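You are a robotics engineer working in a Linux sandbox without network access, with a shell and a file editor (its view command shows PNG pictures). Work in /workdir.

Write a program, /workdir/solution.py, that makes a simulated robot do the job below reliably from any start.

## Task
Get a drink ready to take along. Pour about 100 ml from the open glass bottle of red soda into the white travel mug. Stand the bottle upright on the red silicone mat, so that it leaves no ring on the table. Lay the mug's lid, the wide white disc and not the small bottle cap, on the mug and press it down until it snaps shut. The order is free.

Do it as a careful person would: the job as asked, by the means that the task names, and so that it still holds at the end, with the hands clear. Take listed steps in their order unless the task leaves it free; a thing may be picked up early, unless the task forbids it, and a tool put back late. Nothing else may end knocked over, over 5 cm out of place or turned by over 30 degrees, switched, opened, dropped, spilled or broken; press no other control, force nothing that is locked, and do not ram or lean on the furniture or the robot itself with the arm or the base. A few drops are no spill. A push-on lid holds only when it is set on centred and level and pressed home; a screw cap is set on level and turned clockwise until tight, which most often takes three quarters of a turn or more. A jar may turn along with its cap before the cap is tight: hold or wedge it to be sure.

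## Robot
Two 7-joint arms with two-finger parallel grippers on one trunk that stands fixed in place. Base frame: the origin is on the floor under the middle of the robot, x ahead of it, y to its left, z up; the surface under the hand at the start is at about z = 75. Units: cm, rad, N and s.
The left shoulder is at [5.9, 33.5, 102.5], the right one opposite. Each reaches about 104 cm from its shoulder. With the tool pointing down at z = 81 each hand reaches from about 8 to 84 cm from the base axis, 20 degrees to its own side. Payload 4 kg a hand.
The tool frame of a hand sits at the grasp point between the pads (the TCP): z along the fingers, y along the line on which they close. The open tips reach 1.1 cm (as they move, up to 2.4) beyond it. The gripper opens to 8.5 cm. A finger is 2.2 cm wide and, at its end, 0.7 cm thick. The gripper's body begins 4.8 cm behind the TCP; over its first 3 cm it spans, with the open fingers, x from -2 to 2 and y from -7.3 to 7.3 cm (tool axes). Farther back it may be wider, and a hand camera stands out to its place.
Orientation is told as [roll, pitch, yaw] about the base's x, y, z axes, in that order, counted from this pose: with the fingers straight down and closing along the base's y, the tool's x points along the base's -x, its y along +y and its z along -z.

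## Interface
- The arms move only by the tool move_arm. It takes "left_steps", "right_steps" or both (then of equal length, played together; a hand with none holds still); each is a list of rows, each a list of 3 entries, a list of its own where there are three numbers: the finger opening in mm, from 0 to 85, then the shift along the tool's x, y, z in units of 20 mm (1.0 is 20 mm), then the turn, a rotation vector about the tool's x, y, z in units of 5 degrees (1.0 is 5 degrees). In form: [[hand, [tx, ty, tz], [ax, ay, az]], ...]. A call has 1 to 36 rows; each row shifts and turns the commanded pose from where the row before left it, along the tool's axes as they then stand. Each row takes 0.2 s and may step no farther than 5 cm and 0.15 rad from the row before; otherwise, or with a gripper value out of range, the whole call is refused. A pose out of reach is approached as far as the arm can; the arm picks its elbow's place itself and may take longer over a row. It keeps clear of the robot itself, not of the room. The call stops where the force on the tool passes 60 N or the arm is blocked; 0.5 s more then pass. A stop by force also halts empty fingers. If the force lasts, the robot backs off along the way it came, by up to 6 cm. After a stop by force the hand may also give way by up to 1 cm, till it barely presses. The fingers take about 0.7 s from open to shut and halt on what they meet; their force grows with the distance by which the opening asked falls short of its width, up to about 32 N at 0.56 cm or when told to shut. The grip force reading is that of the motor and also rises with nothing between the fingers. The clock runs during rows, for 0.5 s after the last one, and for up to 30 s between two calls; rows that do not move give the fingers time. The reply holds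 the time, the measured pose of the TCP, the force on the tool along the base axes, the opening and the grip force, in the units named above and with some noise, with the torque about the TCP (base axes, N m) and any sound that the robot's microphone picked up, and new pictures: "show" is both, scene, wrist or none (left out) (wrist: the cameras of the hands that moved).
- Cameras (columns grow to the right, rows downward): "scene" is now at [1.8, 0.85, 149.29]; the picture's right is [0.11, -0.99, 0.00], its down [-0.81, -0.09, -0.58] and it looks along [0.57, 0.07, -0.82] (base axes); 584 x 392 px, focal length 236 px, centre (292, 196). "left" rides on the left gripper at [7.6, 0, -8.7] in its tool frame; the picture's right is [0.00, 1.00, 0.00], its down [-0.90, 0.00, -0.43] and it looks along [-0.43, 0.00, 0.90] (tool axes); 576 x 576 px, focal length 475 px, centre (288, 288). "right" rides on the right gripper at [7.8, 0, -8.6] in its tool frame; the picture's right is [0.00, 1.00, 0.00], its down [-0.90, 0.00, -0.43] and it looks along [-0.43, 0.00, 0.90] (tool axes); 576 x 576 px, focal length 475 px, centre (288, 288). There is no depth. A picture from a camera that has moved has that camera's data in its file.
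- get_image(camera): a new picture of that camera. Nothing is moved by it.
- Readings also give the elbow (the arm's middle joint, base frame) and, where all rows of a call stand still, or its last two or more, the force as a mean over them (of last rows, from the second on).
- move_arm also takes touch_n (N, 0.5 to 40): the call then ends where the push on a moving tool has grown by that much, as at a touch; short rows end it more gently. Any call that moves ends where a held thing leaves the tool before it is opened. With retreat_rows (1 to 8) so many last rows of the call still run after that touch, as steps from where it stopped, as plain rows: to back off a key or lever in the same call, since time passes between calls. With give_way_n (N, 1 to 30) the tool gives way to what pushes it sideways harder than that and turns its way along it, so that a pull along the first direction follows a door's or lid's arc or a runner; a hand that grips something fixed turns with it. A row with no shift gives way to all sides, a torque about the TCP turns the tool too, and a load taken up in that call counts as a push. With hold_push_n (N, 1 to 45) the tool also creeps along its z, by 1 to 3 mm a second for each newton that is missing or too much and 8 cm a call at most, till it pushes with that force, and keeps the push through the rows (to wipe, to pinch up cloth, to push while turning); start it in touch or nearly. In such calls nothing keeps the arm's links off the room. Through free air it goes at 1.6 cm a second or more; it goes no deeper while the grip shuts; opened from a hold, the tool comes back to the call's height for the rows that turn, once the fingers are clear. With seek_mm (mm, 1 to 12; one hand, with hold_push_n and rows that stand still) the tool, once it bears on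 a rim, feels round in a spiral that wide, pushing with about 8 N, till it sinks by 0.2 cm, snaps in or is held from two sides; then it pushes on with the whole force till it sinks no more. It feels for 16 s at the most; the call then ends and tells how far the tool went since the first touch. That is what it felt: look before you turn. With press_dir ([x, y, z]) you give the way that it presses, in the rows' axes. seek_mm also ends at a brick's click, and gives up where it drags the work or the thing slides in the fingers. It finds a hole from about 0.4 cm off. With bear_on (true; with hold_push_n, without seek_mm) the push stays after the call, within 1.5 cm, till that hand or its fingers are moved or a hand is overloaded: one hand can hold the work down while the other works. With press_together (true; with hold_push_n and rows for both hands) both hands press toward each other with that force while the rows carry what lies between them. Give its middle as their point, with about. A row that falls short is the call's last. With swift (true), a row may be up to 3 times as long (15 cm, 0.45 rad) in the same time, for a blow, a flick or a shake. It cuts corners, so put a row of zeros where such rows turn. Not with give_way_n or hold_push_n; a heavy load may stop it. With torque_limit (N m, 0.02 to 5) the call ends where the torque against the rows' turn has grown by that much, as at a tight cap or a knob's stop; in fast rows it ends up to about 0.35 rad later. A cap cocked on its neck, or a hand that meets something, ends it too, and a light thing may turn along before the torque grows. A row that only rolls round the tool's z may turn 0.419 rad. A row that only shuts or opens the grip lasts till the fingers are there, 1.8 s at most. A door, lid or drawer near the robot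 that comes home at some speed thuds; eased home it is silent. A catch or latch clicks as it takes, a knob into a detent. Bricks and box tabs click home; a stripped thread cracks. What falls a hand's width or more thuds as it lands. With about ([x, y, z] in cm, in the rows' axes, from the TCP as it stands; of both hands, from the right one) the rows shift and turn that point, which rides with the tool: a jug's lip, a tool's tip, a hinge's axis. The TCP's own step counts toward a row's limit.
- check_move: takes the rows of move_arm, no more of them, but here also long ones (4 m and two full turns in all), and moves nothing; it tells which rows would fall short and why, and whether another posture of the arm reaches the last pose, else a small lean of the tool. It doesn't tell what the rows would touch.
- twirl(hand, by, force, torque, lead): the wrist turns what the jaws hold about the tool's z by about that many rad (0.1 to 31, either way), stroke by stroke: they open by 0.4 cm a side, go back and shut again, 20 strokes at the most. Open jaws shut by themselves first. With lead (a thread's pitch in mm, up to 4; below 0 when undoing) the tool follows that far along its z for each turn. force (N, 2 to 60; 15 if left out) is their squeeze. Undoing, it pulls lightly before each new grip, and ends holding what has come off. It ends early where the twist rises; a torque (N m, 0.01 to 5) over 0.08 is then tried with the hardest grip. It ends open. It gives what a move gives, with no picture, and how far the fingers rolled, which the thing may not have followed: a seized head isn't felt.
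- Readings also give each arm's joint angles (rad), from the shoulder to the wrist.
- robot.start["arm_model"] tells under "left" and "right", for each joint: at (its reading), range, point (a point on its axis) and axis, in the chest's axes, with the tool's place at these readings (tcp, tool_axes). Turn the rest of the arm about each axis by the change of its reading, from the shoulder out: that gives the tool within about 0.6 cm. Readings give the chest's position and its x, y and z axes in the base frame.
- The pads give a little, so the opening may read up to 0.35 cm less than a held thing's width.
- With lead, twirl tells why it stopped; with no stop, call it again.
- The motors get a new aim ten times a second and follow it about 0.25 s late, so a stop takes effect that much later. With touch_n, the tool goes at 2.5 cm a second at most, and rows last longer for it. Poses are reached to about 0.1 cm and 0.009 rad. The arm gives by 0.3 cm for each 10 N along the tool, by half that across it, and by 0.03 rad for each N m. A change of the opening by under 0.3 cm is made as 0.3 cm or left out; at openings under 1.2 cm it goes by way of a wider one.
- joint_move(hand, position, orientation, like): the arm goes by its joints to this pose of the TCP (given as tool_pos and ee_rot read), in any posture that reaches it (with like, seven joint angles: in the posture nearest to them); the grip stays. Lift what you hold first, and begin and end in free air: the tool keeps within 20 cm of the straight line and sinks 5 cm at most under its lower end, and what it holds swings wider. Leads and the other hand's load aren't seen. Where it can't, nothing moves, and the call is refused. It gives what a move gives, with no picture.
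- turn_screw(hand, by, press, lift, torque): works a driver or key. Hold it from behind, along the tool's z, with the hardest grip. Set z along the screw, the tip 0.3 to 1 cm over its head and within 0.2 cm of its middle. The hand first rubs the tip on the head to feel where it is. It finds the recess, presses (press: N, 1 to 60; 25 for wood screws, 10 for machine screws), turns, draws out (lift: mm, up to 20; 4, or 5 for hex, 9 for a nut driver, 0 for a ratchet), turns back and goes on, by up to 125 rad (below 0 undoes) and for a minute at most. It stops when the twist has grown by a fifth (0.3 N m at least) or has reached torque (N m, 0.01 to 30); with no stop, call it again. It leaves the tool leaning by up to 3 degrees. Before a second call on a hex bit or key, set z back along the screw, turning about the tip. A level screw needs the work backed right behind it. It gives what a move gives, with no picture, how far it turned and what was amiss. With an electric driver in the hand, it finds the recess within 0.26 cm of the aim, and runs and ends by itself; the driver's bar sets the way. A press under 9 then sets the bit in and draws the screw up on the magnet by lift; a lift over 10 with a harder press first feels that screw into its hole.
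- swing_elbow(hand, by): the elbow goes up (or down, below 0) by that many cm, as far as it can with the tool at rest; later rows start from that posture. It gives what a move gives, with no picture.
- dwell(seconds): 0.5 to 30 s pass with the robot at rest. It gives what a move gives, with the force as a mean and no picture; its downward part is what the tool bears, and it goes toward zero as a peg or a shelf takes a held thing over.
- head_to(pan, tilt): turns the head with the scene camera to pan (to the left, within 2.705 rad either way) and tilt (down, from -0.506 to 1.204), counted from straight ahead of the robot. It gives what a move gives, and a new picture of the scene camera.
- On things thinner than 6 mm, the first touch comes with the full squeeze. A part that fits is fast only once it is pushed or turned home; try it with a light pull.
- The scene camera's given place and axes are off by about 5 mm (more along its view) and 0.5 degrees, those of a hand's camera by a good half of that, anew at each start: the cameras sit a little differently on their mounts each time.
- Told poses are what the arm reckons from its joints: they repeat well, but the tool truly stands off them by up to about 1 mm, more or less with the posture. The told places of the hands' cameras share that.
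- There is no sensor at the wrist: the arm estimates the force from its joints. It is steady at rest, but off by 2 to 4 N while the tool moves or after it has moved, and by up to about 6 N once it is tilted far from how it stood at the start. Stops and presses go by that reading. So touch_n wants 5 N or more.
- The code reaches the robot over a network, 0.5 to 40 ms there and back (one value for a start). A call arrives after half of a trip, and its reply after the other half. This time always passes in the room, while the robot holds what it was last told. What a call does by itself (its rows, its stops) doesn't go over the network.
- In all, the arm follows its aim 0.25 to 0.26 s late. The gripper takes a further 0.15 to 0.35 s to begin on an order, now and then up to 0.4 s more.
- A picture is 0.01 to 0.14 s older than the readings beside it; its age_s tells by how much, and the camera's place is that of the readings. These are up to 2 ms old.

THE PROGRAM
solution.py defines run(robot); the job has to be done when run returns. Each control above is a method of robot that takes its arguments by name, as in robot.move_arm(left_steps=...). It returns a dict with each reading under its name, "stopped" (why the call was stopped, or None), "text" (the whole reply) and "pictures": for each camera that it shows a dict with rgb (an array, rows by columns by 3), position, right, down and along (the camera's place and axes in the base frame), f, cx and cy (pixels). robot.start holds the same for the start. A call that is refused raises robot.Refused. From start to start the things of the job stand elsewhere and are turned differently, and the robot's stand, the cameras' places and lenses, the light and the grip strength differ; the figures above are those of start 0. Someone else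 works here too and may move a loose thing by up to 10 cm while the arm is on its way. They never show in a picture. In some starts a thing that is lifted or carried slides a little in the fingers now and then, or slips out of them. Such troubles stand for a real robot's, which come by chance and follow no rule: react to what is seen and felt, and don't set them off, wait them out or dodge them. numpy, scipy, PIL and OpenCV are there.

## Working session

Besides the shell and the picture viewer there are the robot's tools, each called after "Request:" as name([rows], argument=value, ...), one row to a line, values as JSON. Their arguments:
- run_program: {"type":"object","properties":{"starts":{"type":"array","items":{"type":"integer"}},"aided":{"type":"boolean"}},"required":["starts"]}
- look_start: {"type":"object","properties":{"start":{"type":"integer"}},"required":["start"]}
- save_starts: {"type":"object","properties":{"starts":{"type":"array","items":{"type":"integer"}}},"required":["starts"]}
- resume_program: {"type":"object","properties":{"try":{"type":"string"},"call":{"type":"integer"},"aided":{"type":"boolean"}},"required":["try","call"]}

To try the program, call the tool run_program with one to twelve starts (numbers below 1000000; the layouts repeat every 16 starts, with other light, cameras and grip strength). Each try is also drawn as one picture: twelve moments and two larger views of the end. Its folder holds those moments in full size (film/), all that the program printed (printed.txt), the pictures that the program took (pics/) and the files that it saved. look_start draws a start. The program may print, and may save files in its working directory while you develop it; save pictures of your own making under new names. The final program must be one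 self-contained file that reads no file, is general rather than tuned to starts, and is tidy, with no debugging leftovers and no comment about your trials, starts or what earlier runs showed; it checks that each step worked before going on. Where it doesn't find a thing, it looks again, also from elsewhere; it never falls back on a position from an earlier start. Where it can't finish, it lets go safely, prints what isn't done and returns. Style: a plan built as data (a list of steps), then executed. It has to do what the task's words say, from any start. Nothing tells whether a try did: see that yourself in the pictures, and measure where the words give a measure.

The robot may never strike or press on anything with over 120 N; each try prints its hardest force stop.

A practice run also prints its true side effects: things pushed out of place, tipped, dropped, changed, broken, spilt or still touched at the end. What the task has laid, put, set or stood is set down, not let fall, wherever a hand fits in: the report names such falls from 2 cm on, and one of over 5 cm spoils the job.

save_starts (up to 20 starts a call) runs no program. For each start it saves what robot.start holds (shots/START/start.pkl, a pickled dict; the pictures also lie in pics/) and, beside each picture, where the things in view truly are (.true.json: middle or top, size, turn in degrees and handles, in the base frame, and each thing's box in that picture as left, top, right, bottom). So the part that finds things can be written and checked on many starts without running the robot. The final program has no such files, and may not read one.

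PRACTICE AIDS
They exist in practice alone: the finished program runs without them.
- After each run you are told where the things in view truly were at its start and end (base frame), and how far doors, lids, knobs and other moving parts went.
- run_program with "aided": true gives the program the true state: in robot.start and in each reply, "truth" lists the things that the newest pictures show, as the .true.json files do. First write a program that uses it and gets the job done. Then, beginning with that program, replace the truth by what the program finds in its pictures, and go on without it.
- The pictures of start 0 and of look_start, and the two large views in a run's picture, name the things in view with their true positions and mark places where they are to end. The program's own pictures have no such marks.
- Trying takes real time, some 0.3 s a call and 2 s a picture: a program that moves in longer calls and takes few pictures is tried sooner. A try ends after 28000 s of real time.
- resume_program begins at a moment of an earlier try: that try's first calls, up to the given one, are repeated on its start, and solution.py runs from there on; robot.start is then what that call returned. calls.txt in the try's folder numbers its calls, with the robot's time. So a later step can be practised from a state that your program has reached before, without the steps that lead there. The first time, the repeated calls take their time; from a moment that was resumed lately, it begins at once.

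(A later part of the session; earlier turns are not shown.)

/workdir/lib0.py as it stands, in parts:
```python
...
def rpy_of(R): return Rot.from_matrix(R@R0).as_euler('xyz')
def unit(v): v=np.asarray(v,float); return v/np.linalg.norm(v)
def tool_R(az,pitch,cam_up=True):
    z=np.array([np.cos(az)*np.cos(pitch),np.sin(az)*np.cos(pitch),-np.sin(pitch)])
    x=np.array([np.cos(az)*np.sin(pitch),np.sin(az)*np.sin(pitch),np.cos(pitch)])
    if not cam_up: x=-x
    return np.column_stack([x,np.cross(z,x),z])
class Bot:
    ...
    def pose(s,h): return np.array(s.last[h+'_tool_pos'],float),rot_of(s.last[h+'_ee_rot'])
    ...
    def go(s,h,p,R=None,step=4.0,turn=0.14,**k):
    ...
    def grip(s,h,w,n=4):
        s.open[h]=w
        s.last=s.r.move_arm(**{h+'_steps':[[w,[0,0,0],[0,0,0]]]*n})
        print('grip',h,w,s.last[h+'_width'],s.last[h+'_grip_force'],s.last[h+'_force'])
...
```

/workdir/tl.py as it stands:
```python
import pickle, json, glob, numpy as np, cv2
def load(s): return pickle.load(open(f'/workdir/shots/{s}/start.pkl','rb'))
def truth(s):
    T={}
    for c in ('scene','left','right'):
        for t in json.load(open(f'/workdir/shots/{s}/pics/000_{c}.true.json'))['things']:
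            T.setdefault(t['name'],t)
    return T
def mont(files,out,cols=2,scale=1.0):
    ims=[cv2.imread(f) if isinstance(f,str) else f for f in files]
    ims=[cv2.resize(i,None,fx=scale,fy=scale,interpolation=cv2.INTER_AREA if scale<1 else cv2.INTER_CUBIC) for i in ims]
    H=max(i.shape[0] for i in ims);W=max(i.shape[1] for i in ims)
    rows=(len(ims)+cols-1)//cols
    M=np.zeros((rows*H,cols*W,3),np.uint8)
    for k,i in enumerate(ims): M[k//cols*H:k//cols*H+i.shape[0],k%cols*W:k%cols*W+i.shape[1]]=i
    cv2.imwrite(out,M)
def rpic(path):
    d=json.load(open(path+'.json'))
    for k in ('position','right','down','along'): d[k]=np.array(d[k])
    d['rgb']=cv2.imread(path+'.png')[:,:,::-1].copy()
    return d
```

View /workdir/pics/a.png

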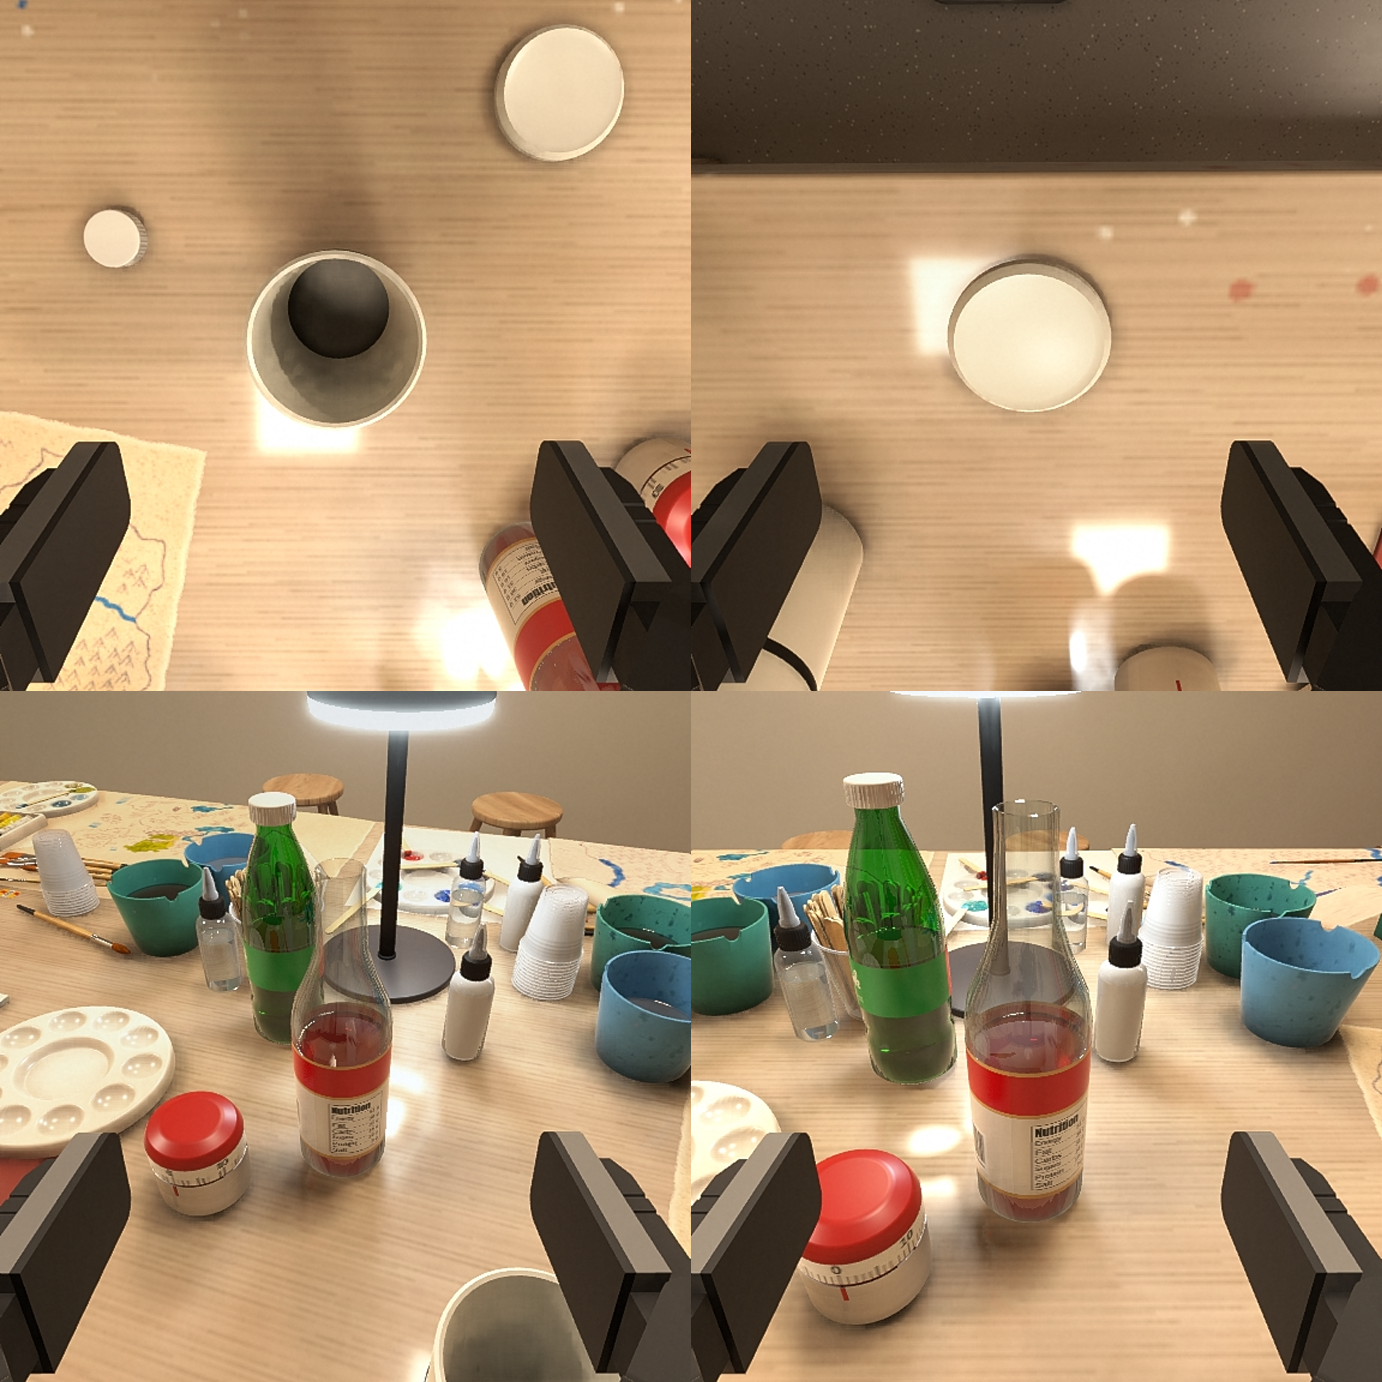

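View /workdir/runs/002_start1/film.png

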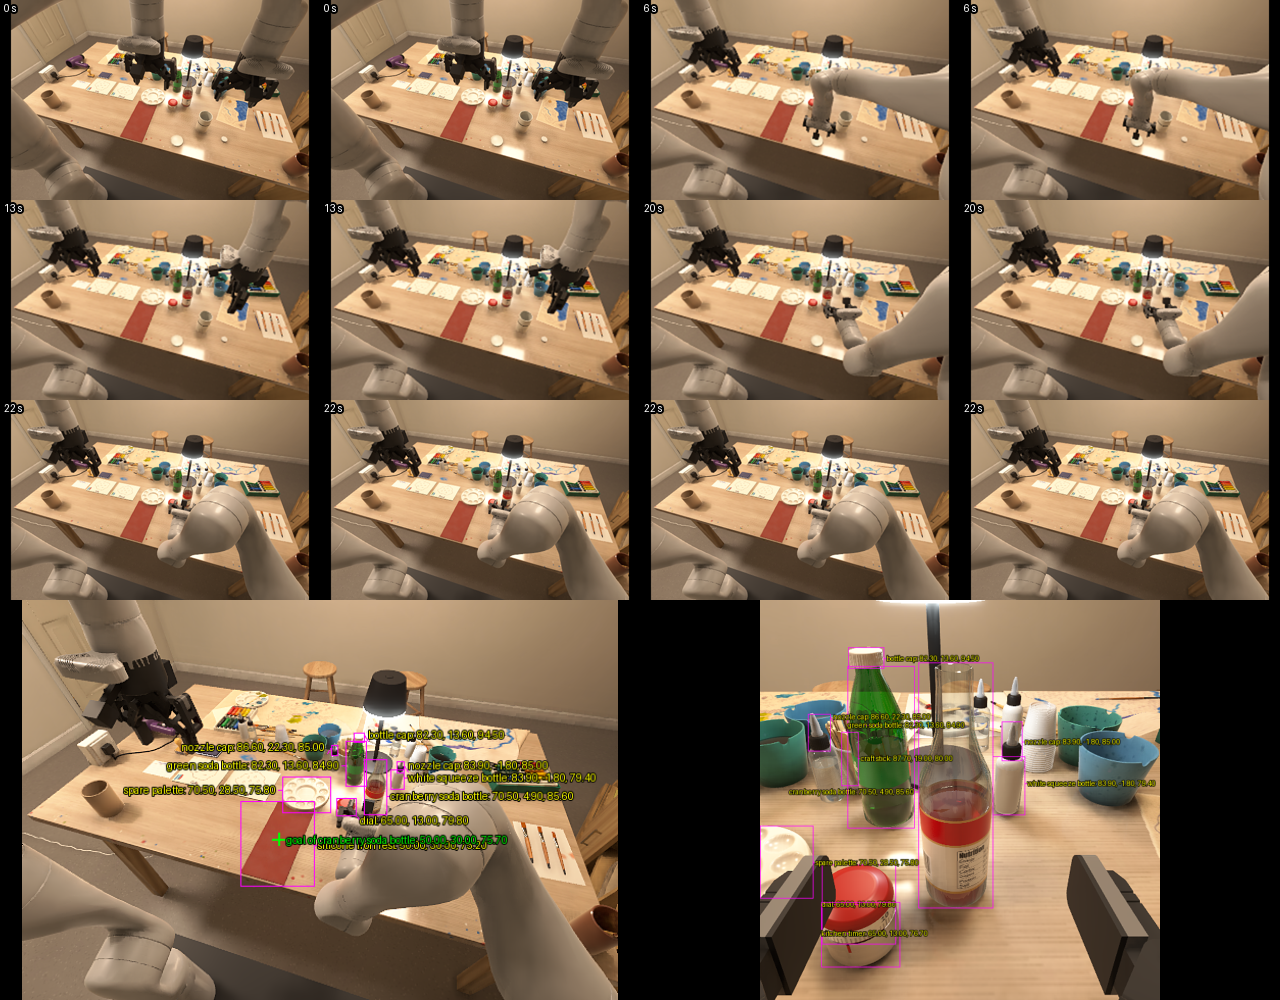

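```bash
cd /workdir; python3 - <<'E'
from tl import *
import re,ast
rows=[]
for s in range(16):
    T=truth(s); m=np.array(T['silicone iron rest']['centre'][:2])
    b=np.array(T['cranberry soda bottle']['centre'][:2]); g=np.array(T['white travel mug']['centre'][:2])
    print(s,'mat',m,'bottle',b,'rel',np.round(b-m,1),'mug',g,'rel',np.round(g-m,1),'dist',round(np.linalg.norm(b-g),1),'dir',round(np.degrees(np.arctan2(*(g-b)[::-1]))))
E
```

```text
0 mat [55. 25.] bottle [ 92.3 -12.3] rel [ 37.3 -37.3] mug [56.2 13.7] rel [  1.2 -11.3] dist 44.5 dir 144
1 mat [50. 30.] bottle [70.5  4.9] rel [ 20.5 -25.1] mug [54.  -7.2] rel [  4.  -37.2] dist 20.5 dir -144
2 mat [45. 15.] bottle [ 64.1 -26.6] rel [ 19.1 -41.6] mug [ 48.3 -25. ] rel [  3.3 -40. ] dist 15.9 dir 174
3 mat [40. 30.] bottle [55.5 -6.4] rel [ 15.5 -36.4] mug [41.4 -3.1] rel [  1.4 -33.1] dist 14.5 dir 167
4 mat [45. 20.] bottle [ 62.5 -13.8] rel [ 17.5 -33.8] mug [68.4 -2.9] rel [ 23.4 -22.9] dist 12.4 dir 62
5 mat [50. 15.] bottle [ 75.5 -10.9] rel [ 25.5 -25.9] mug [ 53.8 -13. ] rel [  3.8 -28. ] dist 21.8 dir -174
6 mat [45. 20.] bottle [70.7 -9.9] rel [ 25.7 -29.9] mug [42.7  5. ] rel [ -2.3 -15. ] dist 31.7 dir 152
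7 mat [45. 15.] bottle [ 67.5 -22.9] rel [ 22.5 -37.9] mug [ 59.8 -11.3] rel [ 14.8 -26.3] dist 13.9 dir 124
8 mat [45. 15.] bottle [ 72.4 -13.1] rel [ 27.4 -28.1] mug [ 54.  -20.3] rel [  9.  -35.3] dist 19.8 dir -159
9 mat [50. 10.] bottle [ 73.8 -16.9] rel [ 23.8 -26.9] mug [ 59.2 -17.1] rel [  9.2 -27.1] dist 14.6 dir -179
10 mat [45. 15.] bottle [ 62.7 -16.6] rel [ 17.7 -31.6] mug [ 35.4 -20.9] rel [ -9.6 -35.9] dist 27.6 dir -171
11 mat [45. 10.] bottle [ 67.5 -27.9] rel [ 22.5 -37.9] mug [ 48.4 -13.3] rel [  3.4 -23.3] dist 24.0 dir 143
12 mat [45. 15.] bottle [ 70.  -25.5] rel [ 25.  -40.5] mug [44.2 -1. ] rel [ -0.8 -16. ] dist 35.6 dir 136
13 mat [55. 30.] bottle [76.7 -3.5] rel [ 21.7 -33.5] mug [59.9 -7.5] rel [  4.9 -37.5] dist 17.3 dir -167
14 mat [55. 20.] bottle [ 73.1 -13.9] rel [ 18.1 -33.9] mug [ 56.2 -15.2] rel [  1.2 -35.2] dist 16.9 dir -176
15 mat [55. 25.] bottle [ 92.3 -12.3] rel [ 37.3 -37.3] mug [ 73.  -15.1] rel [ 18.  -40.1] dist 19.5 dir -172
```

```bash
cd /workdir; cat >> tl.py <<'E'
def proj(c,P):
    d=np.asarray(P,float)-c['position']; z=d@c['along']
    return np.stack([c['cx']+c['f']*(d@c['right'])/z,c['cy']+c['f']*(d@c['down'])/z],-1)
def rect(c,O,U,V,us,vs):
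    P=np.asarray(O)+us[None,:,None]*np.asarray(U)+vs[:,None,None]*np.asarray(V)
    q=proj(c,P).astype(np.float32)
    return cv2.remap(c['rgb'],q[...,0]-0.5,q[...,1]-0.5,cv2.INTER_CUBIC)
E
python3 - <<'E'
from tl import *
out=[]
for n in ('015','017'):
    c=rpic(f'runs/002_start1/pics/{n}_right')
    B=np.array([70.5,4.9,75]); d=B-c['position']; d[2]=0; d/=np.linalg.norm(d)
    U=np.array([d[1],-d[0],0]); S=40
    im=rect(c,B,U,[0,0,1],np.arange(-5,5,1/S),np.arange(23,-3,-1/S))[:,:,::-1].copy()
    for z in range(0,23):
        y=int((23-z)*S); cv2.line(im,(0,y),(25,y),(255,0,0),1); cv2.putText(im,str(z),(26,y+4),0,0.45,(255,0,0),1)
    for x in range(-4,5): cv2.line(im,(int((x+5)*S),0),(int((x+5)*S),30),(255,0,0),1)
    out.append(im); print(c['position'], np.linalg.norm((B-c['position'])[:2]))
c=rpic('runs/002_start1/pics/005_right');S=50
a=rect(c,[54,-7.2,87.5],[0,1,0],[1,0,0],np.arange(-5,5,1/S),np.arange(-5.2,5.2,1/S))[:,:,::-1]
c=rpic('runs/002_start1/pics/008_right')
b=rect(c,[42,5,76],[0,1,0],[1,0,0],np.arange(-5,5,1/S),np.arange(-5.2,5.2,1/S))[:,:,::-1]
cv2.imwrite('pics/a.png',np.hstack(out+[np.vstack([a,b])]))
E
```

```text
[ 44.92  -3.07 108.01] 26.792859123281335
[ 47.59   4.91 101.53] 22.910002182452967
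```

View /workdir/pics/a.png

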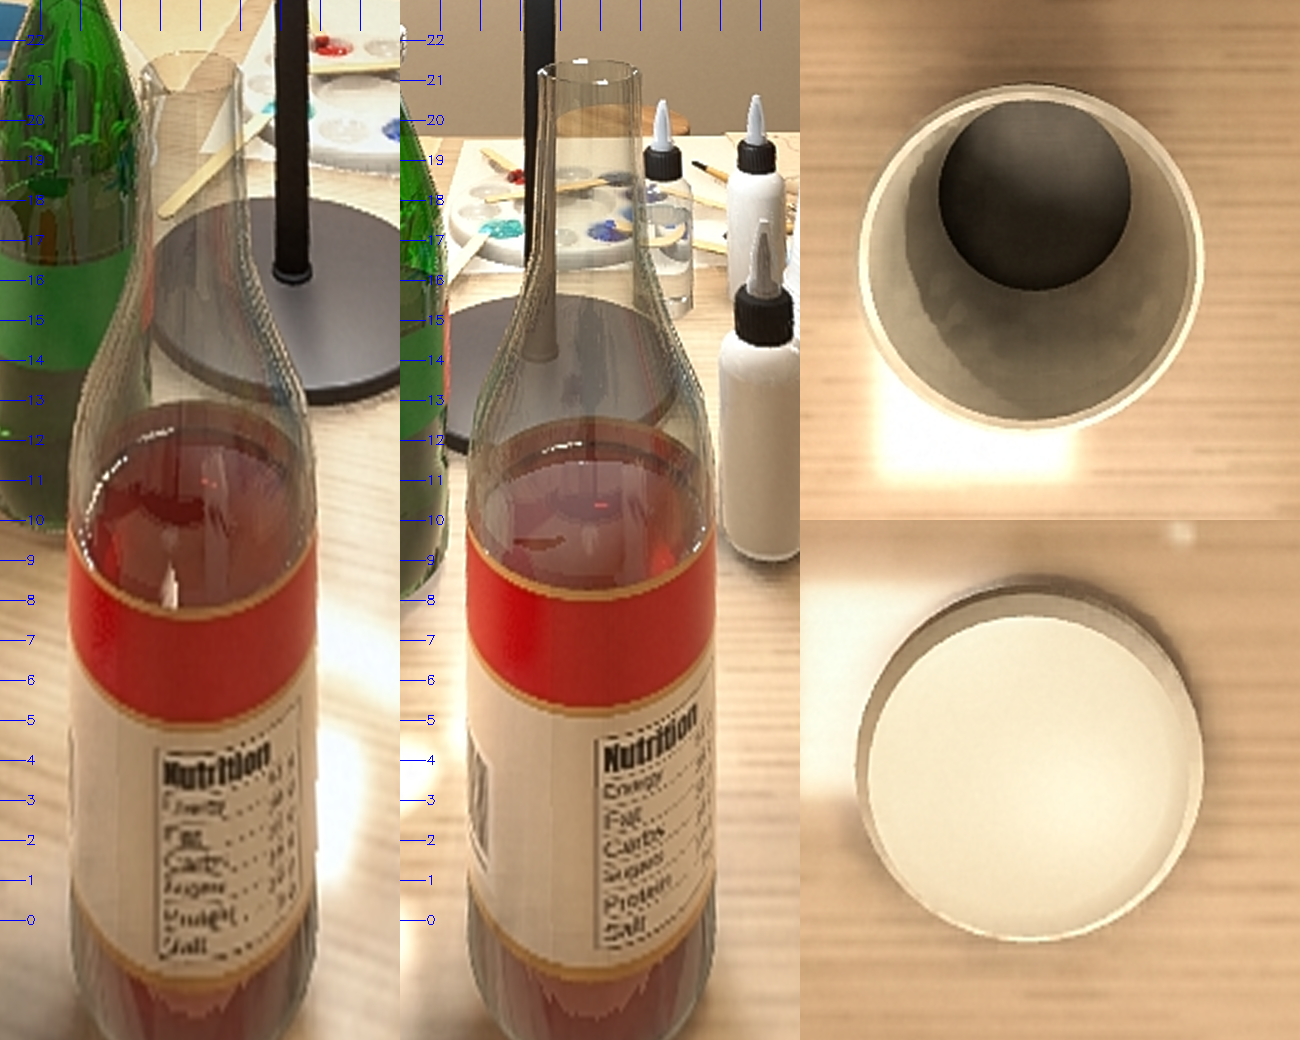

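```bash
cd /workdir; cat > kin.py <<'E'
from tl import *
from lib0 import *
from scipy.optimize import least_squares
AM=load(0)['arm_model']; CH=np.array([0,0,102.48])
def fk(h,q,pts=False):
    m=AM[h]; R=np.eye(3); t=np.zeros(3); P=[]
    for p,a,q0,qi in zip(m['point'],m['axis'],m['at'],q):
        p=np.array(p); P.append(R@p+t+CH)
        Q=Rot.from_rotvec(unit(a)*(qi-q0)).as_matrix()
        t=t+R@(p-Q@p); R=R@Q
    out=(R@m['tcp']+t+CH, R@np.array(m['tool_axes']).T)
    return out+(np.array(P),) if pts else out
def ik(h,p,R,like,w=0.3):
    rg=np.array(AM[h]['range'])
    def res(q):
        a,A=fk(h,q)
        return np.r_[a-p,40*Rot.from_matrix(A@R.T).as_rotvec(),w*(q-like)*[1,1,2,1,1,.5,.3]]
    r=least_squares(res,np.clip(like,rg[:,0]+.02,rg[:,1]-.02),bounds=(rg[:,0]+.01,rg[:,1]-.01))
    return r.x,np.linalg.norm(r.fun[:6])
E
python3 - <<'E'
from kin import *
np.set_printoptions(precision=2,suppress=True,linewidth=200)
D=np.radians
like=np.array([0,0.7,0,1.9,-1.5,1.2,1.0])
for like in ([0,0.7,0,1.9,1.5,1.2,-1.0],[0,0.7,0,1.9,-1.5,-1.2,1.0],[0,0.7,0,1.9,0,-1.2,0]):
  print(like)
  for p in ([45,30,100],[40,30,85.5],[45,10,85.5],[55,30,85.5],[25,-21,92],[62,-15,92],[37,-25,92],[57,-3,92],[45,14,92]):
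    for az in (-60,-90):
        q,e=ik('left',np.array(p),tool_R(D(az),D(15)),np.array(like,float))
        P=fk('left',q,True)[2]
        print(p,az,q,round(e,2),'elbow',P[3],'wrist',P[5])
E
```

```text
[0, 0.7, 0, 1.9, 1.5, 1.2, -1.0]
[45, 30, 100] -60 [-0.72  0.58  0.05  2.23  1.87 -1.43 -0.32] 0.0 elbow [ 22.87  48.57 137.74] wrist [ 30.08  55.9  108.02]
[45, 30, 100] -90 [-0.57  0.75  0.05  1.76  2.2  -1.72 -0.5 ] 0.0 elbow [ 29.83  48.93 133.28] wrist [ 45.02  59.89 108.03]
[40, 30, 85.5] -60 [ 1.47 -1.5   2.1   2.34  3.04 -0.34 -1.03] 0.03 elbow [  3.32  74.87 106.02] wrist [25.08 55.89 93.57]
[40, 30, 85.5] -90 [-0.62  1.03  0.07  1.88  2.25 -1.5  -0.15] 0.0 elbow [ 34.99  54.51 124.09] wrist [40.03 59.89 93.52]
[45, 10, 85.5] -60 [-0.96  1.8  -1.25  2.46  3.04  0.54 -1.15] 0.01 elbow [28.72 67.31 93.66] wrist [30.07 35.89 93.54]
[45, 10, 85.5] -90 [-0.22  1.02 -0.06  2.    1.8  -1.29 -0.14] 0.0 elbow [ 40.79  41.28 124.65] wrist [45.03 39.89 93.52]
[55, 30, 85.5] -60 [-0.6   1.02 -0.    1.95  1.69 -1.32 -0.17] 0.0 elbow [ 35.34  53.58 124.52] wrist [40.08 55.9  93.52]
[55, 30, 85.5] -90 [-0.47  1.15  0.05  1.4   2.1  -1.65 -0.49] 0.01 elbow [ 39.92  51.02 119.65] wrist [55.02 59.89 93.53]
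[25, -21, 92] -60 [ 1.22  0.84 -0.27  2.39  2.74  1.45 -2.98] 0.0 elbow [ 17.14   3.78 130.63] wrist [ 10.04   4.88 100.02]
[25, -21, 92] -90 [ 0.77  0.82 -0.17  2.32  0.65 -1.23  0.1 ] 0.01 elbow [ 28.38  11.84 131.14] wrist [ 25.04   8.89 100.02]
[62, -15, 92] -60 [ 0.43  0.91 -0.1   1.79  0.68 -0.9  -0.22] 0.01 elbow [ 36.49  19.76 128.27] wrist [ 47.08  10.9  100.03]
[62, -15, 92] -90 [ 0.26  1.08 -0.09  1.29  1.6  -1.11 -0.81] 0.0 elbow [ 41.89  23.9  122.45] wrist [ 62.01  14.89 100.03]
[37, -25, 92] -60 [ 0.92  0.85 -0.25  2.15  3.04  1.16 -2.93] 0.01 elbow [ 25.39   8.22 130.41] wrist [ 22.03   0.88 100.02]
[37, -25, 92] -90 [ 0.61  0.88 -0.17  1.95  0.94 -1.   -0.18] 0.01 elbow [ 32.68  14.9  129.51] wrist [ 37.03   4.89 100.02]
[57, -3, 92] -60 [ 0.2   0.84 -0.09  2.1   0.83 -1.12 -0.11] 0.01 elbow [ 36.68  27.27 130.69] wrist [ 42.08  22.91 100.02]
[57, -3, 92] -90 [ 0.06  0.97 -0.09  1.61  1.66 -1.23 -0.59] 0.0 elbow [ 40.54  31.29 126.44] wrist [ 57.02  26.89 100.03]
[45, 14, 92] -60 [-0.32  0.83 -0.04  2.5   1.28 -1.33  0.2 ] 0.01 elbow [ 35.37  43.15 130.84] wrist [ 30.08  39.91 100.02]
[45, 14, 92] -90 [-0.29  0.85 -0.03  2.    1.91 -1.38 -0.29] 0.0 elbow [ 36.16  42.68 130.17] wrist [ 45.03  43.89 100.02]
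[0, 0.7, 0, 1.9, -1.5, -1.2, 1.0]
[45, 30, 100] -60 [-0.62  0.58  0.19  2.24  1.86 -1.5  -0.3 ] 0.01 elbow [ 24.49  46.89 137.62] wrist [ 30.08  55.89 108.02]
[45, 30, 100] -90 [-0.42  0.76  0.29  1.76  2.13 -1.83 -0.42] 0.01 elbow [ 32.39  45.31 132.85] wrist [ 45.03  59.89 108.02]
[40, 30, 85.5] -60 [-0.72  1.03  0.21  2.32  1.84 -1.43  0.25] 0.01 elbow [ 32.97  57.15 123.92] wrist [25.08 55.89 93.51]
[40, 30, 85.5] -90 [-0.43  1.06  0.34  1.89  2.15 -1.68 -0.02] 0.01 elbow [ 39.09  48.96 122.99] wrist [40.03 59.89 93.52]
[45, 10, 85.5] -60 [-0.17  1.09 -0.06  2.48  1.1  -1.44  0.42] 0.01 elbow [ 42.59  39.86 122.08] wrist [30.07 35.89 93.51]
[45, 10, 85.5] -90 [-0.02  1.02  0.22  2.01  1.71 -1.51 -0.1 ] 0.01 elbow [ 41.96  34.19 124.29] wrist [45.02 39.89 93.52]
[55, 30, 85.5] -60 [-0.39  1.04  0.29  1.96  1.59 -1.56 -0.16] 0.01 elbow [ 39.35  47.32 123.76] wrist [40.08 55.89 93.52]
[55, 30, 85.5] -90 [-0.25  1.19  0.47  1.41  1.85 -1.91 -0.38] 0.01 elbow [ 43.9   43.12 117.68] wrist [55.03 59.89 93.52]
[25, -21, 92] -60 [ 1.23  0.84 -0.25  2.39 -0.39 -1.44  0.15] 0.0 elbow [ 16.83   3.74 130.7 ] wrist [ 10.08   4.9  100.02]
[25, -21, 92] -90 [ 0.73  0.83 -0.23  2.32  0.64 -1.2   0.14] 0.01 elbow [ 29.54  12.77 130.89] wrist [ 25.02   8.89 100.01]
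[62, -15, 92] -60 [ 0.42  0.91 -0.1   1.79  0.68 -0.9  -0.21] 0.01 elbow [ 36.52  19.82 128.26] wrist [ 47.07  10.9  100.02]
[62, -15, 92] -90 [ 0.25  1.08 -0.11  1.3  -1.53  1.1   2.34] 0.0 elbow [ 42.01  24.26 122.41] wrist [ 61.99  14.9  100.  ]
[37, -25, 92] -60 [ 0.94  0.85 -0.23  2.15 -0.09 -1.16  0.19] 0.01 elbow [ 25.01   8.03 130.5 ] wrist [ 22.07   0.9  100.01]
[37, -25, 92] -90 [ 0.67  0.87 -0.09  1.96  0.94 -1.05 -0.22] 0.01 elbow [ 31.48  13.55 129.73] wrist [ 37.02   4.89 100.02]
[57, -3, 92] -60 [ 0.22  0.84 -0.07  2.1   0.83 -1.13 -0.12] 0.01 elbow [ 36.52  26.67 130.74] wrist [ 42.07  22.89 100.02]
[57, -3, 92] -90 [ 0.29  0.97  0.29  1.62  1.48 -1.48 -0.59] 0.01 elbow [ 39.58  23.49 125.97] wrist [ 57.02  26.89 100.02]
[45, 14, 92] -60 [-0.31  0.83 -0.04  2.5   1.28 -1.33  0.2 ] 0.01 elbow [ 35.42  43.02 130.84] wrist [ 30.07  39.89 100.01]
[45, 14, 92] -90 [-0.12  0.86  0.22  2.01  1.84 -1.55 -0.23] 0.01 elbow [ 37.65  37.31 129.87] wrist [ 45.03  43.89 100.02]
[0, 0.7, 0, 1.9, 0, -1.2, 0]
[45, 30, 100] -60 [-0.65  0.58  0.16  2.24  1.86 -1.48 -0.3 ] 0.01 elbow [ 24.09  47.3  137.67] wrist [ 30.08  55.9  108.02]
[45, 30, 100] -90 [-0.47  0.75  0.2   1.76  2.16 -1.79 -0.45] 0.01 elbow [ 31.46  46.6  133.09] wrist [ 45.03  59.89 108.03]
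[40, 30, 85.5] -60 [-0.74  1.03  0.18  2.32  1.84 -1.4   0.24] 0.01 elbow [ 32.25  57.8  124.07] wrist [25.08 55.9  93.51]
[40, 30, 85.5] -90 [-0.5   1.04  0.25  1.88  2.18 -1.62 -0.06] 0.01 elbow [ 37.71  50.9  123.56] wrist [40.03 59.89 93.52]
[45, 10, 85.5] -60 [-0.13  1.08 -0.01  2.48  1.1  -1.48  0.4 ] 0.01 elbow [ 42.78  38.51 122.16] wrist [30.08 35.9  93.51]
[45, 10, 85.5] -90 [-0.08  1.02  0.13  2.01  1.74 -1.44 -0.11] 0.01 elbow [ 41.63  36.45 124.59] wrist [45.03 39.89 93.52]
[55, 30, 85.5] -60 [-0.46  1.02  0.19  1.96  1.62 -1.48 -0.16] 0.01 elbow [ 38.06  49.42 124.22] wrist [40.08 55.9  93.52]
[55, 30, 85.5] -90 [-0.34  1.16  0.3   1.41  1.96 -1.79 -0.42] 0.01 elbow [ 42.31  46.44 118.95] wrist [55.02 59.89 93.53]
[25, -21, 92] -60 [ 1.26  0.83 -0.22  2.39 -0.39 -1.43  0.13] 0.01 elbow [ 16.04   3.61 130.86] wrist [ 10.09   4.9  100.01]
[25, -21, 92] -90 [ 0.78  0.82 -0.17  2.32  0.65 -1.23  0.1 ] 0.0 elbow [ 28.36  11.82 131.14] wrist [ 25.03   8.89 100.02]
[62, -15, 92] -60 [ 0.44  0.91 -0.07  1.79  0.68 -0.91 -0.24] 0.0 elbow [ 36.2   19.21 128.33] wrist [ 47.07  10.9  100.02]
[62, -15, 92] -90 [ 0.4   1.07  0.16  1.3   1.43 -1.27 -0.82] 0.01 elbow [ 40.38  19.23 122.44] wrist [ 62.01  14.89 100.03]
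[37, -25, 92] -60 [ 0.98  0.84 -0.17  2.15 -0.08 -1.16  0.14] 0.0 elbow [ 23.82   7.41 130.73] wrist [ 22.08   0.91 100.01]
[37, -25, 92] -90 [ 0.67  0.87 -0.1   1.96  0.94 -1.05 -0.22] 0.0 elbow [ 31.56  13.64 129.72] wrist [ 37.02   4.89 100.02]
[57, -3, 92] -60 [ 0.24  0.83 -0.05  2.1   0.83 -1.14 -0.13] 0.0 elbow [ 36.4   26.22 130.77] wrist [ 42.08  22.9  100.02]
[57, -3, 92] -90 [ 0.2   0.96  0.14  1.62  1.55 -1.38 -0.59] 0.01 elbow [ 39.97  26.53 126.44] wrist [ 57.02  26.89 100.03]
[45, 14, 92] -60 [-0.28  0.83  0.01  2.5   1.29 -1.36  0.19] 0.01 elbow [ 35.7   42.05 130.87] wrist [ 30.08  39.9  100.01]
[45, 14, 92] -90 [-0.17  0.85  0.14  2.01  1.87 -1.49 -0.25] 0.01 elbow [ 37.18  39.04 130.08] wrist [ 45.03  43.89 100.02]
```

```bash
cd /workdir; python3 - <<'E'
from kin import *
np.set_printoptions(precision=2,suppress=True,linewidth=200)
D=np.radians
S=np.array([5.9,-33.5,102.5])
like=np.array([0.3,0.6,0,1.2,0,0.8,-2.6])
def wd(p,R): return np.linalg.norm(p-31*R[:,2]-S)
for off in (15,25):
  print('off',off)
  for b,m in (([92.3,-12.3],[52,24]),([55.5,-6.4],[38,29]),([76.7,-3.5],[52,29]),([64,-26.6],[43,14])):
    W=[np.r_[b,93.7],np.r_[b,108.7],np.r_[m,108.7],np.r_[m,94.1]]
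    az=lambda p:np.arctan2(p[1]-S[1],p[0]-S[0])+D(off)
    for pitch in (70,60,50,40,35):
        if max(wd(p,tool_R(az(p),D(pitch),False)) for p in W)<71: break
    q=like
    for p in W:
        q,e=ik('right',p,tool_R(az(p),D(pitch),False),np.r_[q[:2],0,q[3:]])
        print(pitch,p,q,round(e,2),round(wd(p,tool_R(az(p),D(pitch),False)),1))
E
```

```text
off 15
35 [ 92.3 -12.3  93.7] [ 0.04  1.04 -0.24  0.96 -0.54  0.3  -2.25] 0.01 65.4
35 [ 92.3 -12.3 108.7] [ 0.13  0.91  0.    0.72 -0.51  0.65 -2.5 ] 0.0 69.1
35 [ 52.   24.  108.7] [ 0.64  0.52 -0.18  1.48 -0.79  0.34 -2.1 ] 0.01 55.1
35 [52.  24.  94.1] [ 0.78  0.71  0.05  1.67 -1.98  0.38 -0.92] 0.02 50.5
70 [55.5 -6.4 93.7] [ 0.4   0.49 -0.05  1.65 -0.14  0.68 -2.72] 0.0 50.6
70 [ 55.5  -6.4 108.7] [ 0.43  0.36 -0.    1.34 -0.12  1.11 -2.77] 0.0 58.3
70 [ 38.   29.  108.7] [ 1.03  0.74 -0.03  0.69 -0.08  1.37 -2.84] 0.01 69.7
70 [38.  29.  94.1] [ 1.04  0.78 -0.01  1.09 -0.12  0.94 -2.78] 0.0 63.6
60 [76.7 -3.5 93.7] [ 0.31  0.86 -0.05  1.02 -0.19  0.78 -2.71] 0.0 64.6
60 [ 76.7  -3.5 108.7] [ 0.33  0.82  0.    0.62 -0.18  1.21 -2.78] 0.0 70.3
60 [ 52.   29.  108.7] [ 0.86  0.84 -0.03  0.57 -0.15  1.23 -2.8 ] 0.0 71.0
60 [52.  29.  94.1] [ 0.86  0.87 -0.02  0.98 -0.21  0.8  -2.7 ] 0.0 65.5
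70 [ 64.  -26.6  93.7] [ 0.05  0.53  0.    1.58 -0.17  0.71 -2.7 ] 0.0 52.4
70 [ 64.  -26.6 108.7] [ 0.05  0.41  0.01  1.26 -0.13  1.14 -2.77] 0.0 59.9
70 [ 43.   14.  108.7] [ 0.79  0.46 -0.1   1.2  -0.06  1.16 -2.82] 0.0 61.3
70 [43.  14.  94.1] [ 0.83  0.55 -0.02  1.52 -0.14  0.74 -2.73] 0.0 54.2
off 25
35 [ 92.3 -12.3  93.7] [-0.    1.1  -0.21  0.83 -0.73  0.53 -1.97] 0.01 67.4
35 [ 92.3 -12.3 108.7] [ 0.07  0.99  0.01  0.54 -0.68  0.86 -2.29] 0.0 71.0
35 [ 52.   24.  108.7] [ 0.59  0.57 -0.14  1.39 -0.94  0.56 -1.84] 0.01 57.1
35 [52.  24.  94.1] [ 0.64  0.75 -0.06  1.58 -1.6   0.49 -1.09] 0.01 52.7
70 [55.5 -6.4 93.7] [ 0.35  0.5  -0.06  1.63 -0.22  0.72 -2.46] 0.0 51.3
70 [ 55.5  -6.4 108.7] [ 0.39  0.38 -0.    1.31 -0.19  1.16 -2.55] 0.0 58.9
70 [ 38.   29.  108.7] [ 1.01  0.77 -0.03  0.63 -0.15  1.43 -2.64] 0.01 70.3
70 [38.  29.  94.1] [ 1.01  0.8  -0.01  1.05 -0.19  0.99 -2.55] 0.0 64.3
50 [76.7 -3.5 93.7] [ 0.18  0.83 -0.14  1.19 -0.5   0.58 -2.2 ] 0.0 61.3
50 [ 76.7  -3.5 108.7] [ 0.25  0.72  0.    0.9  -0.45  0.96 -2.4 ] 0.0 66.6
50 [ 52.   29.  108.7] [ 0.77  0.74 -0.04  0.87 -0.41  0.97 -2.43] 0.0 67.2
50 [52.  29.  94.1] [ 0.76  0.84 -0.05  1.16 -0.58  0.62 -2.17] 0.0 62.1
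70 [ 64.  -26.6  93.7] [ 0.01  0.54 -0.01  1.55 -0.25  0.76 -2.44] 0.0 53.1
70 [ 64.  -26.6 108.7] [ 0.02  0.43  0.01  1.23 -0.19  1.18 -2.55] 0.0 60.5
70 [ 43.   14.  108.7] [ 0.76  0.47 -0.09  1.17 -0.13  1.2  -2.6 ] 0.0 61.9
70 [43.  14.  94.1] [ 0.8   0.57 -0.03  1.49 -0.23  0.79 -2.48] 0.0 54.9
```

```bash
cd /workdir; cat > e2.py <<'E'
D=np.radians
S=np.array([5.9,-33.5,102.5])
def run(robot):
    b=Bot(robot); T={}
    def upd(r):
        for t in r.get('truth') or []: T[t['name']]=t
        return r
    def pic(c): return upd(b.pic(c))
    def c(n): return np.array(T[n]['centre'])
    upd(robot.start)
    def jm(h,p,R,like):
        b.last=robot.joint_move(hand=h,position=list(p),orientation=list(rpy_of(R)),like=like)
        print('jm',h,b.last[h+'_tool_pos'],b.last[h+'_joint angles'],b.last[h+'_force'],b.last['stopped'],b.last['clock'])
    def dwell(t,h):
        b.last=robot.dwell(seconds=t); print('dwell',b.last[h+'_force'],b.last[h+'_ft_torque'],b.last[h+'_width'],b.last['clock'])
    jm('left',[45,42,104],tool_R(D(-90),0),[-0.6,0.8,0.1,1.6,2.3,-1.7,-0.5])
    jm('right',[36,-36,114],tool_R(D(30),D(90),False),[0,0.1,0,1.5,0,1.5,-2.5])
    r=upd(robot.head_to(pan=0.0,tilt=0.9)); print(r['text'])
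    B=c('cranberry soda bottle'); M=c('white travel mug'); mat=c('silicone iron rest')
    azr=lambda p:np.arctan2(p[1]-S[1],p[0]-S[0])+D(20)
    wd=lambda p,R:np.linalg.norm(p-31*R[:,2]-S)
    place=mat[:2]+[-2,0]
    W=[np.r_[B[:2],93.7],np.r_[B[:2],108.7],np.r_[place,108.7],np.r_[place,94.1]]
    for pitch in (70,60,50,40,35):
        if max(wd(p,tool_R(azr(p),D(pitch),False)) for p in W)<70.5: break
    Rs=[tool_R(azr(p),D(pitch),False) for p in W]
    b.go('right',W[0]-Rs[0][:,2]*18,Rs[0]); pic('right')
    b.go('right',W[0]-Rs[0][:,2]*8,Rs[0]); pic('right')
    B=c('cranberry soda bottle'); W[0][:2]=W[1][:2]=B[:2]
    b.go('right',W[0],Rs[0],step=1.5); dwell(1,'right'); pic('right')
    b.grip('right',0); pic('right')
    b.go('right',W[0]+[0,0,2],step=0.7); dwell(1,'right'); pic('right')
    b.go('right',W[1],step=2.5); b.go('right',W[2],Rs[2],step=3); dwell(1,'right'); pic('right'); pic('scene')
    b.go('right',W[3]+[0,0,1.5],step=2.5)
    b.go('right',W[3]-[0,0,1],step=0.25,touch_n=6); print(b.last['text'])
    b.grip('right',85); pic('right')
    b.go('right',W[3]-Rs[3][:,2]*12); 
    b.go('right',[40,-30,114],tool_R(D(60),D(90),False))
    RL=tool_R(D(-90),0); hg=8.5
    G=np.r_[place,75.4+hg]
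    b.go('left',G+[0,16,6],RL); pic('left')
    G[:2]=c('cranberry soda bottle')[:2]
    b.go('left',G+[0,8,0],RL); pic('left')
    b.go('left',G,step=1.5); dwell(1,'left'); b.grip('left',0); pic('left')
    b.go('left',G+[0,0,2],step=0.7); dwell(1,'left'); pic('left')
    b.go('left',G+[0,0,9],step=2); pic('scene')
    M=c('white travel mug')
    def pour_pose(th):
        th=D(th); a=np.array([np.sin(th),0,np.cos(th)]); e=np.array([np.cos(th),0,-np.sin(th)])
        z=max(87.5+2.2, 82+21.2*np.cos(th)+1.8*np.sin(th))
        L=np.r_[M[0]-0.8,M[1],z]
        return L-1.25*e-(21.2-hg)*a, Rot.from_rotvec([0,th,0]).as_matrix()@RL
    p,R=pour_pose(50)
    b.go('left',np.r_[p[:2],G[2]+9],step=3)
    RW=tool_R(D(90),D(90),False); C=np.r_[M[0],M[1]-7.5,87.5+25]
    b.go('right',C-RW@[7.7,0,-8.65],RW); pic('right')
    b.go('left',p,R,turn=0.08); pic('right'); pic('scene')
    for th in range(55,92,3):
        b.go('left',*pour_pose(th),turn=0.03)
        print('theta',th, b.last['text'].split('head pan')[1])
        dwell(1,'left'); dwell(2,'left'); pic('right')
        if th in (76,85): pic('left'); pic('scene')
    print({k:v for k,v in T.items() if 'mug' in k or 'cran' in k})
    for th in (80,70,60,50): b.go('left',*pour_pose(th),turn=0.08)
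    pic('right')
    b.go('left',np.r_[p[:2],G[2]+9],RL,turn=0.1); pic('right')
    b.go('right',[40,-30,114],tool_R(D(60),D(90),False))
    b.go('left',G+[0,0,9],step=3); b.go('left',G+[0,0,1.5],step=2); pic('left')
    b.go('left',G-[0,0,1],step=0.25,touch_n=6); b.grip('left',85)
    b.go('left',G+[0,12,0.3],step=2); pic('left'); b.go('left',[45,48,104])
    L=np.r_[mat[:2]+[-8,-25],75]
    RD=tool_R(D(80),D(90),False)
    b.go('right',L+[0,0,16],RD); pic('right')
    L[:2]=c('mug lid')[:2]
    b.go('right',L+[0,0,4],RD); pic('right')
    b.go('right',L+[0,0,0.5],step=0.25,touch_n=6)
    b.go('right',b.pose('right')[0]+[0,0,0.7]); b.grip('right',0); pic('right')
    b.go('right',L+[0,0,20]); pic('right')
    M=c('white travel mug')
    b.go('right',np.r_[M[:2],93]); pic('right')
    b.go('right',np.r_[M[:2],90.5]); pic('right')
    b.go('right',np.r_[M[:2],87],step=0.2,touch_n=6); print(b.last['text']); pic('right')
    b.grip('right',85); b.go('right',np.r_[M[:2],95]); print(pic('right')['truth'])
    b.grip('right',0); b.go('right',np.r_[M[:2],92])
    b.go('right',np.r_[M[:2],88],step=0.2,touch_n=6); print(b.last['text'])
    b.last=robot.move_arm(right_steps=[[0,[0,0,0],[0,0,0]]]*15,hold_push_n=35); print(b.last['text'])
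    b.go('right',np.r_[M[:2],100]); print(pic('right')['truth'])
E
cat lib0.py e2.py > solution.py
```

```text
(no output)
```

Request:
run_program(starts=[1], aided=true)

```text
start 1: the program ran to its end; ended at 206 s after 142 calls; force stops 0; side effects: none; picture: runs/003_start1/film.png
truly, at the start (base frame, cm): cranberry soda bottle middle [70.5, 4.9, 85.6], turned 74.0 degrees; white travel mug middle [54.0, -7.2, 81.3], turned -165.0 degrees; silicone iron rest middle [50.0, 30.0, 75.2], turned 180.0 degrees
truly, at the end (base frame, cm): cranberry soda bottle middle [47.9, 30.2, 86.0], turned 98.0 degrees; white travel mug middle [54.0, -7.2, 81.3], turned -165.0 degrees; silicone iron rest middle [50.0, 30.0, 75.2], turned 180.0 degrees; mug lid middle [54.0, -7.2, 88.0], turned 179.0 degrees; bottle cap middle [50.0, -20.0, 75.6], turned 180.0 degrees; dial middle [65.0, 13.0, 79.8], turned to 0.0 degrees (shut 0.0, open 355.0); kitchen timer middle [65.0, 13.0, 76.7], turned -90.0 degrees; nozzle cap middle [83.9, -1.8, 85.0], turned 180.0 degrees; small painted cloth middle [73.5, -26.2, 75.1], its own corners [[87.5, -20.5, 75.0], [63.0, -15.3, 75.1], [59.5, -31.9, 75.0], [84.0, -37.1, 75.0]], 100% lying open; bottle cap middle [82.3, 13.6, 94.5], turned 170.0 degrees; white squeeze bottle middle [83.9, -1.8, 79.4], turned 180.0 degrees; green soda bottle middle [82.3, 13.6, 84.9], turned 170.0 degrees; forest practice board middle [70.5, 50.0, 75.3], turned -90.0 degrees; spare water cup middle [87.5, -16.5, 78.7], turned -160.0 degrees; blue brush middle [69.9, -39.5, 75.3], turned 7.0 degrees; spare palette middle [70.5, 28.5, 75.8], turned 180.0 degrees
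truly, parts that move: dial turns from 0 (shut) to 355 (open) degrees: 0 at the start, 0 to 0 on the way, 0 at the end
31] 0.016 F [-0.4, -0.4, 1.0] q [0.421, 0.614, -0.115, 1.227, 0.063, 1.302, -2.281] el [28.31, -23.58, 136.9] None t 206.0
[{'name': 'cranberry soda bottle', 'centre': [47.9, 30.2, 86.0], 'size': [6.1, 6.1, 21.2], 'yaw': 98.0, 'tilt': 0, 'foot_top_z': [75.4, 96.6]}, {'name': 'white travel mug', 'centre': [54.0, -7.2, 81.3], 'size': [7.0, 6.8, 12.5], 'yaw': -165.0, 'tilt': 0, 'foot_top_z': [75.0, 87.5]}, {'name': 'silicone iron rest', 'centre': [50.0, 30.0, 75.2], 'size': [29.0, 13.5, 0.4], 'yaw': 180.0, 'tilt': 0, 'foot_top_z': [75.0, 75.4]}, {'name': 'mug lid', 'centre': [54.0, -7.2, 88.0], 'size': [7.1, 7.1, 1.0], 'yaw': 179.0, 'tilt': 0, 'foot_top_z': [87.5, 88.5]}, {'name': 'bottle cap', 'centre': [50.0, -20.0, 75.6], 'size': [3.2, 3.2, 1.3], 'yaw': 180.0, 'tilt': 0, 'foot_top_z': [75.0, 76.3]}, {'name': 'dial', 'centre': [65.0, 13.0, 79.8], 'moves': 'turns', 'axis': [0.0, 0.0, -1.0], 'pivot': [65.0, 13.0, 78.9], 'now': 0.0, 'shut_open': [0.0, 355.0]}, {'name': 'kitchen timer', 'centre': [65.0, 13.0, 76.7], 'size': [6.2, 6.2, 3.4], 'yaw': -90.0, 'tilt': 0, 'foot_top_z': [75.0, 78.4]}, {'name': 'nozzle cap', 'centre': [83.9, -1.8, 85.0], 'size': [2.4, 2.4, 4.4], 'yaw': 180.0, 'tilt': 0, 'foot_top_z': [82.8, 87.3]}, {'name': 'small painted cloth', 'centre': [73.5, -26.2, 75.1], 'corners': [[84.0, -37.1, 75.0], [87.5, -20.5, 75.0], [63.0, -15.3, 75.1], [59.5, -31.9, 75.0]], 'top_z': 75.3, 'own_corners': [[87.5, -20.5, 75.0], [63.0, -15.3, 75.1], [59.5, -31.9, 75.0], [84.0, -37.1, 75.0]], 'lies_open': 1.0}, {'name': 'bottle cap', 'centre': [82.3, 13.6, 94.5], 'size': [3.2, 3.2, 1.3], 'yaw': 170.0, 'tilt': 0, 'foot_top_z': [93.8, 95.1]}, {'name': 'white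 squeeze bottle', 'centre': [83.9, -1.8, 79.4], 'size': [3.6, 3.6, 8.8], 'yaw': 180.0, 'tilt': 0, 'foot_top_z': [75.0, 83.8]}, {'name': 'green soda bottle', 'centre': [82.3, 13.6, 84.9], 'size': [6.4, 6.4, 19.8], 'yaw': 170.0, 'tilt': 0, 'foot_top_z': [75.0, 94.8]}, {'name': 'forest practice board', 'centre': [70.5, 50.0, 75.3], 'size': [18.0, 15.0, 0.6], 'yaw': -90.0, 'tilt': 0, 'foot_top_z': [75.0, 75.6]}, {'name': 'spare water cup', 'centre': [87.5, -16.5, 78.7], 'size': [9.8, 9.8, 7.4], 'yaw': -160.0, 'tilt': 0, 'foot_top_z': [75.0, 82.4]}, {'name': 'blue brush', 'centre': [69.9, -39.5, 75.3], 'size': [16.1, 0.7, 0.7], 'yaw': 7.0, 'tilt': 1, 'foot_top_z': [74.9, 75.8]}, {'name': 'spare palette', 'centre': [70.5, 28.5, 75.8], 'size': [17.0, 17.0, 1.2], 'yaw': 180.0, 'tilt': 2, 'foot_top_z': [75.0, 76.7]}]
```

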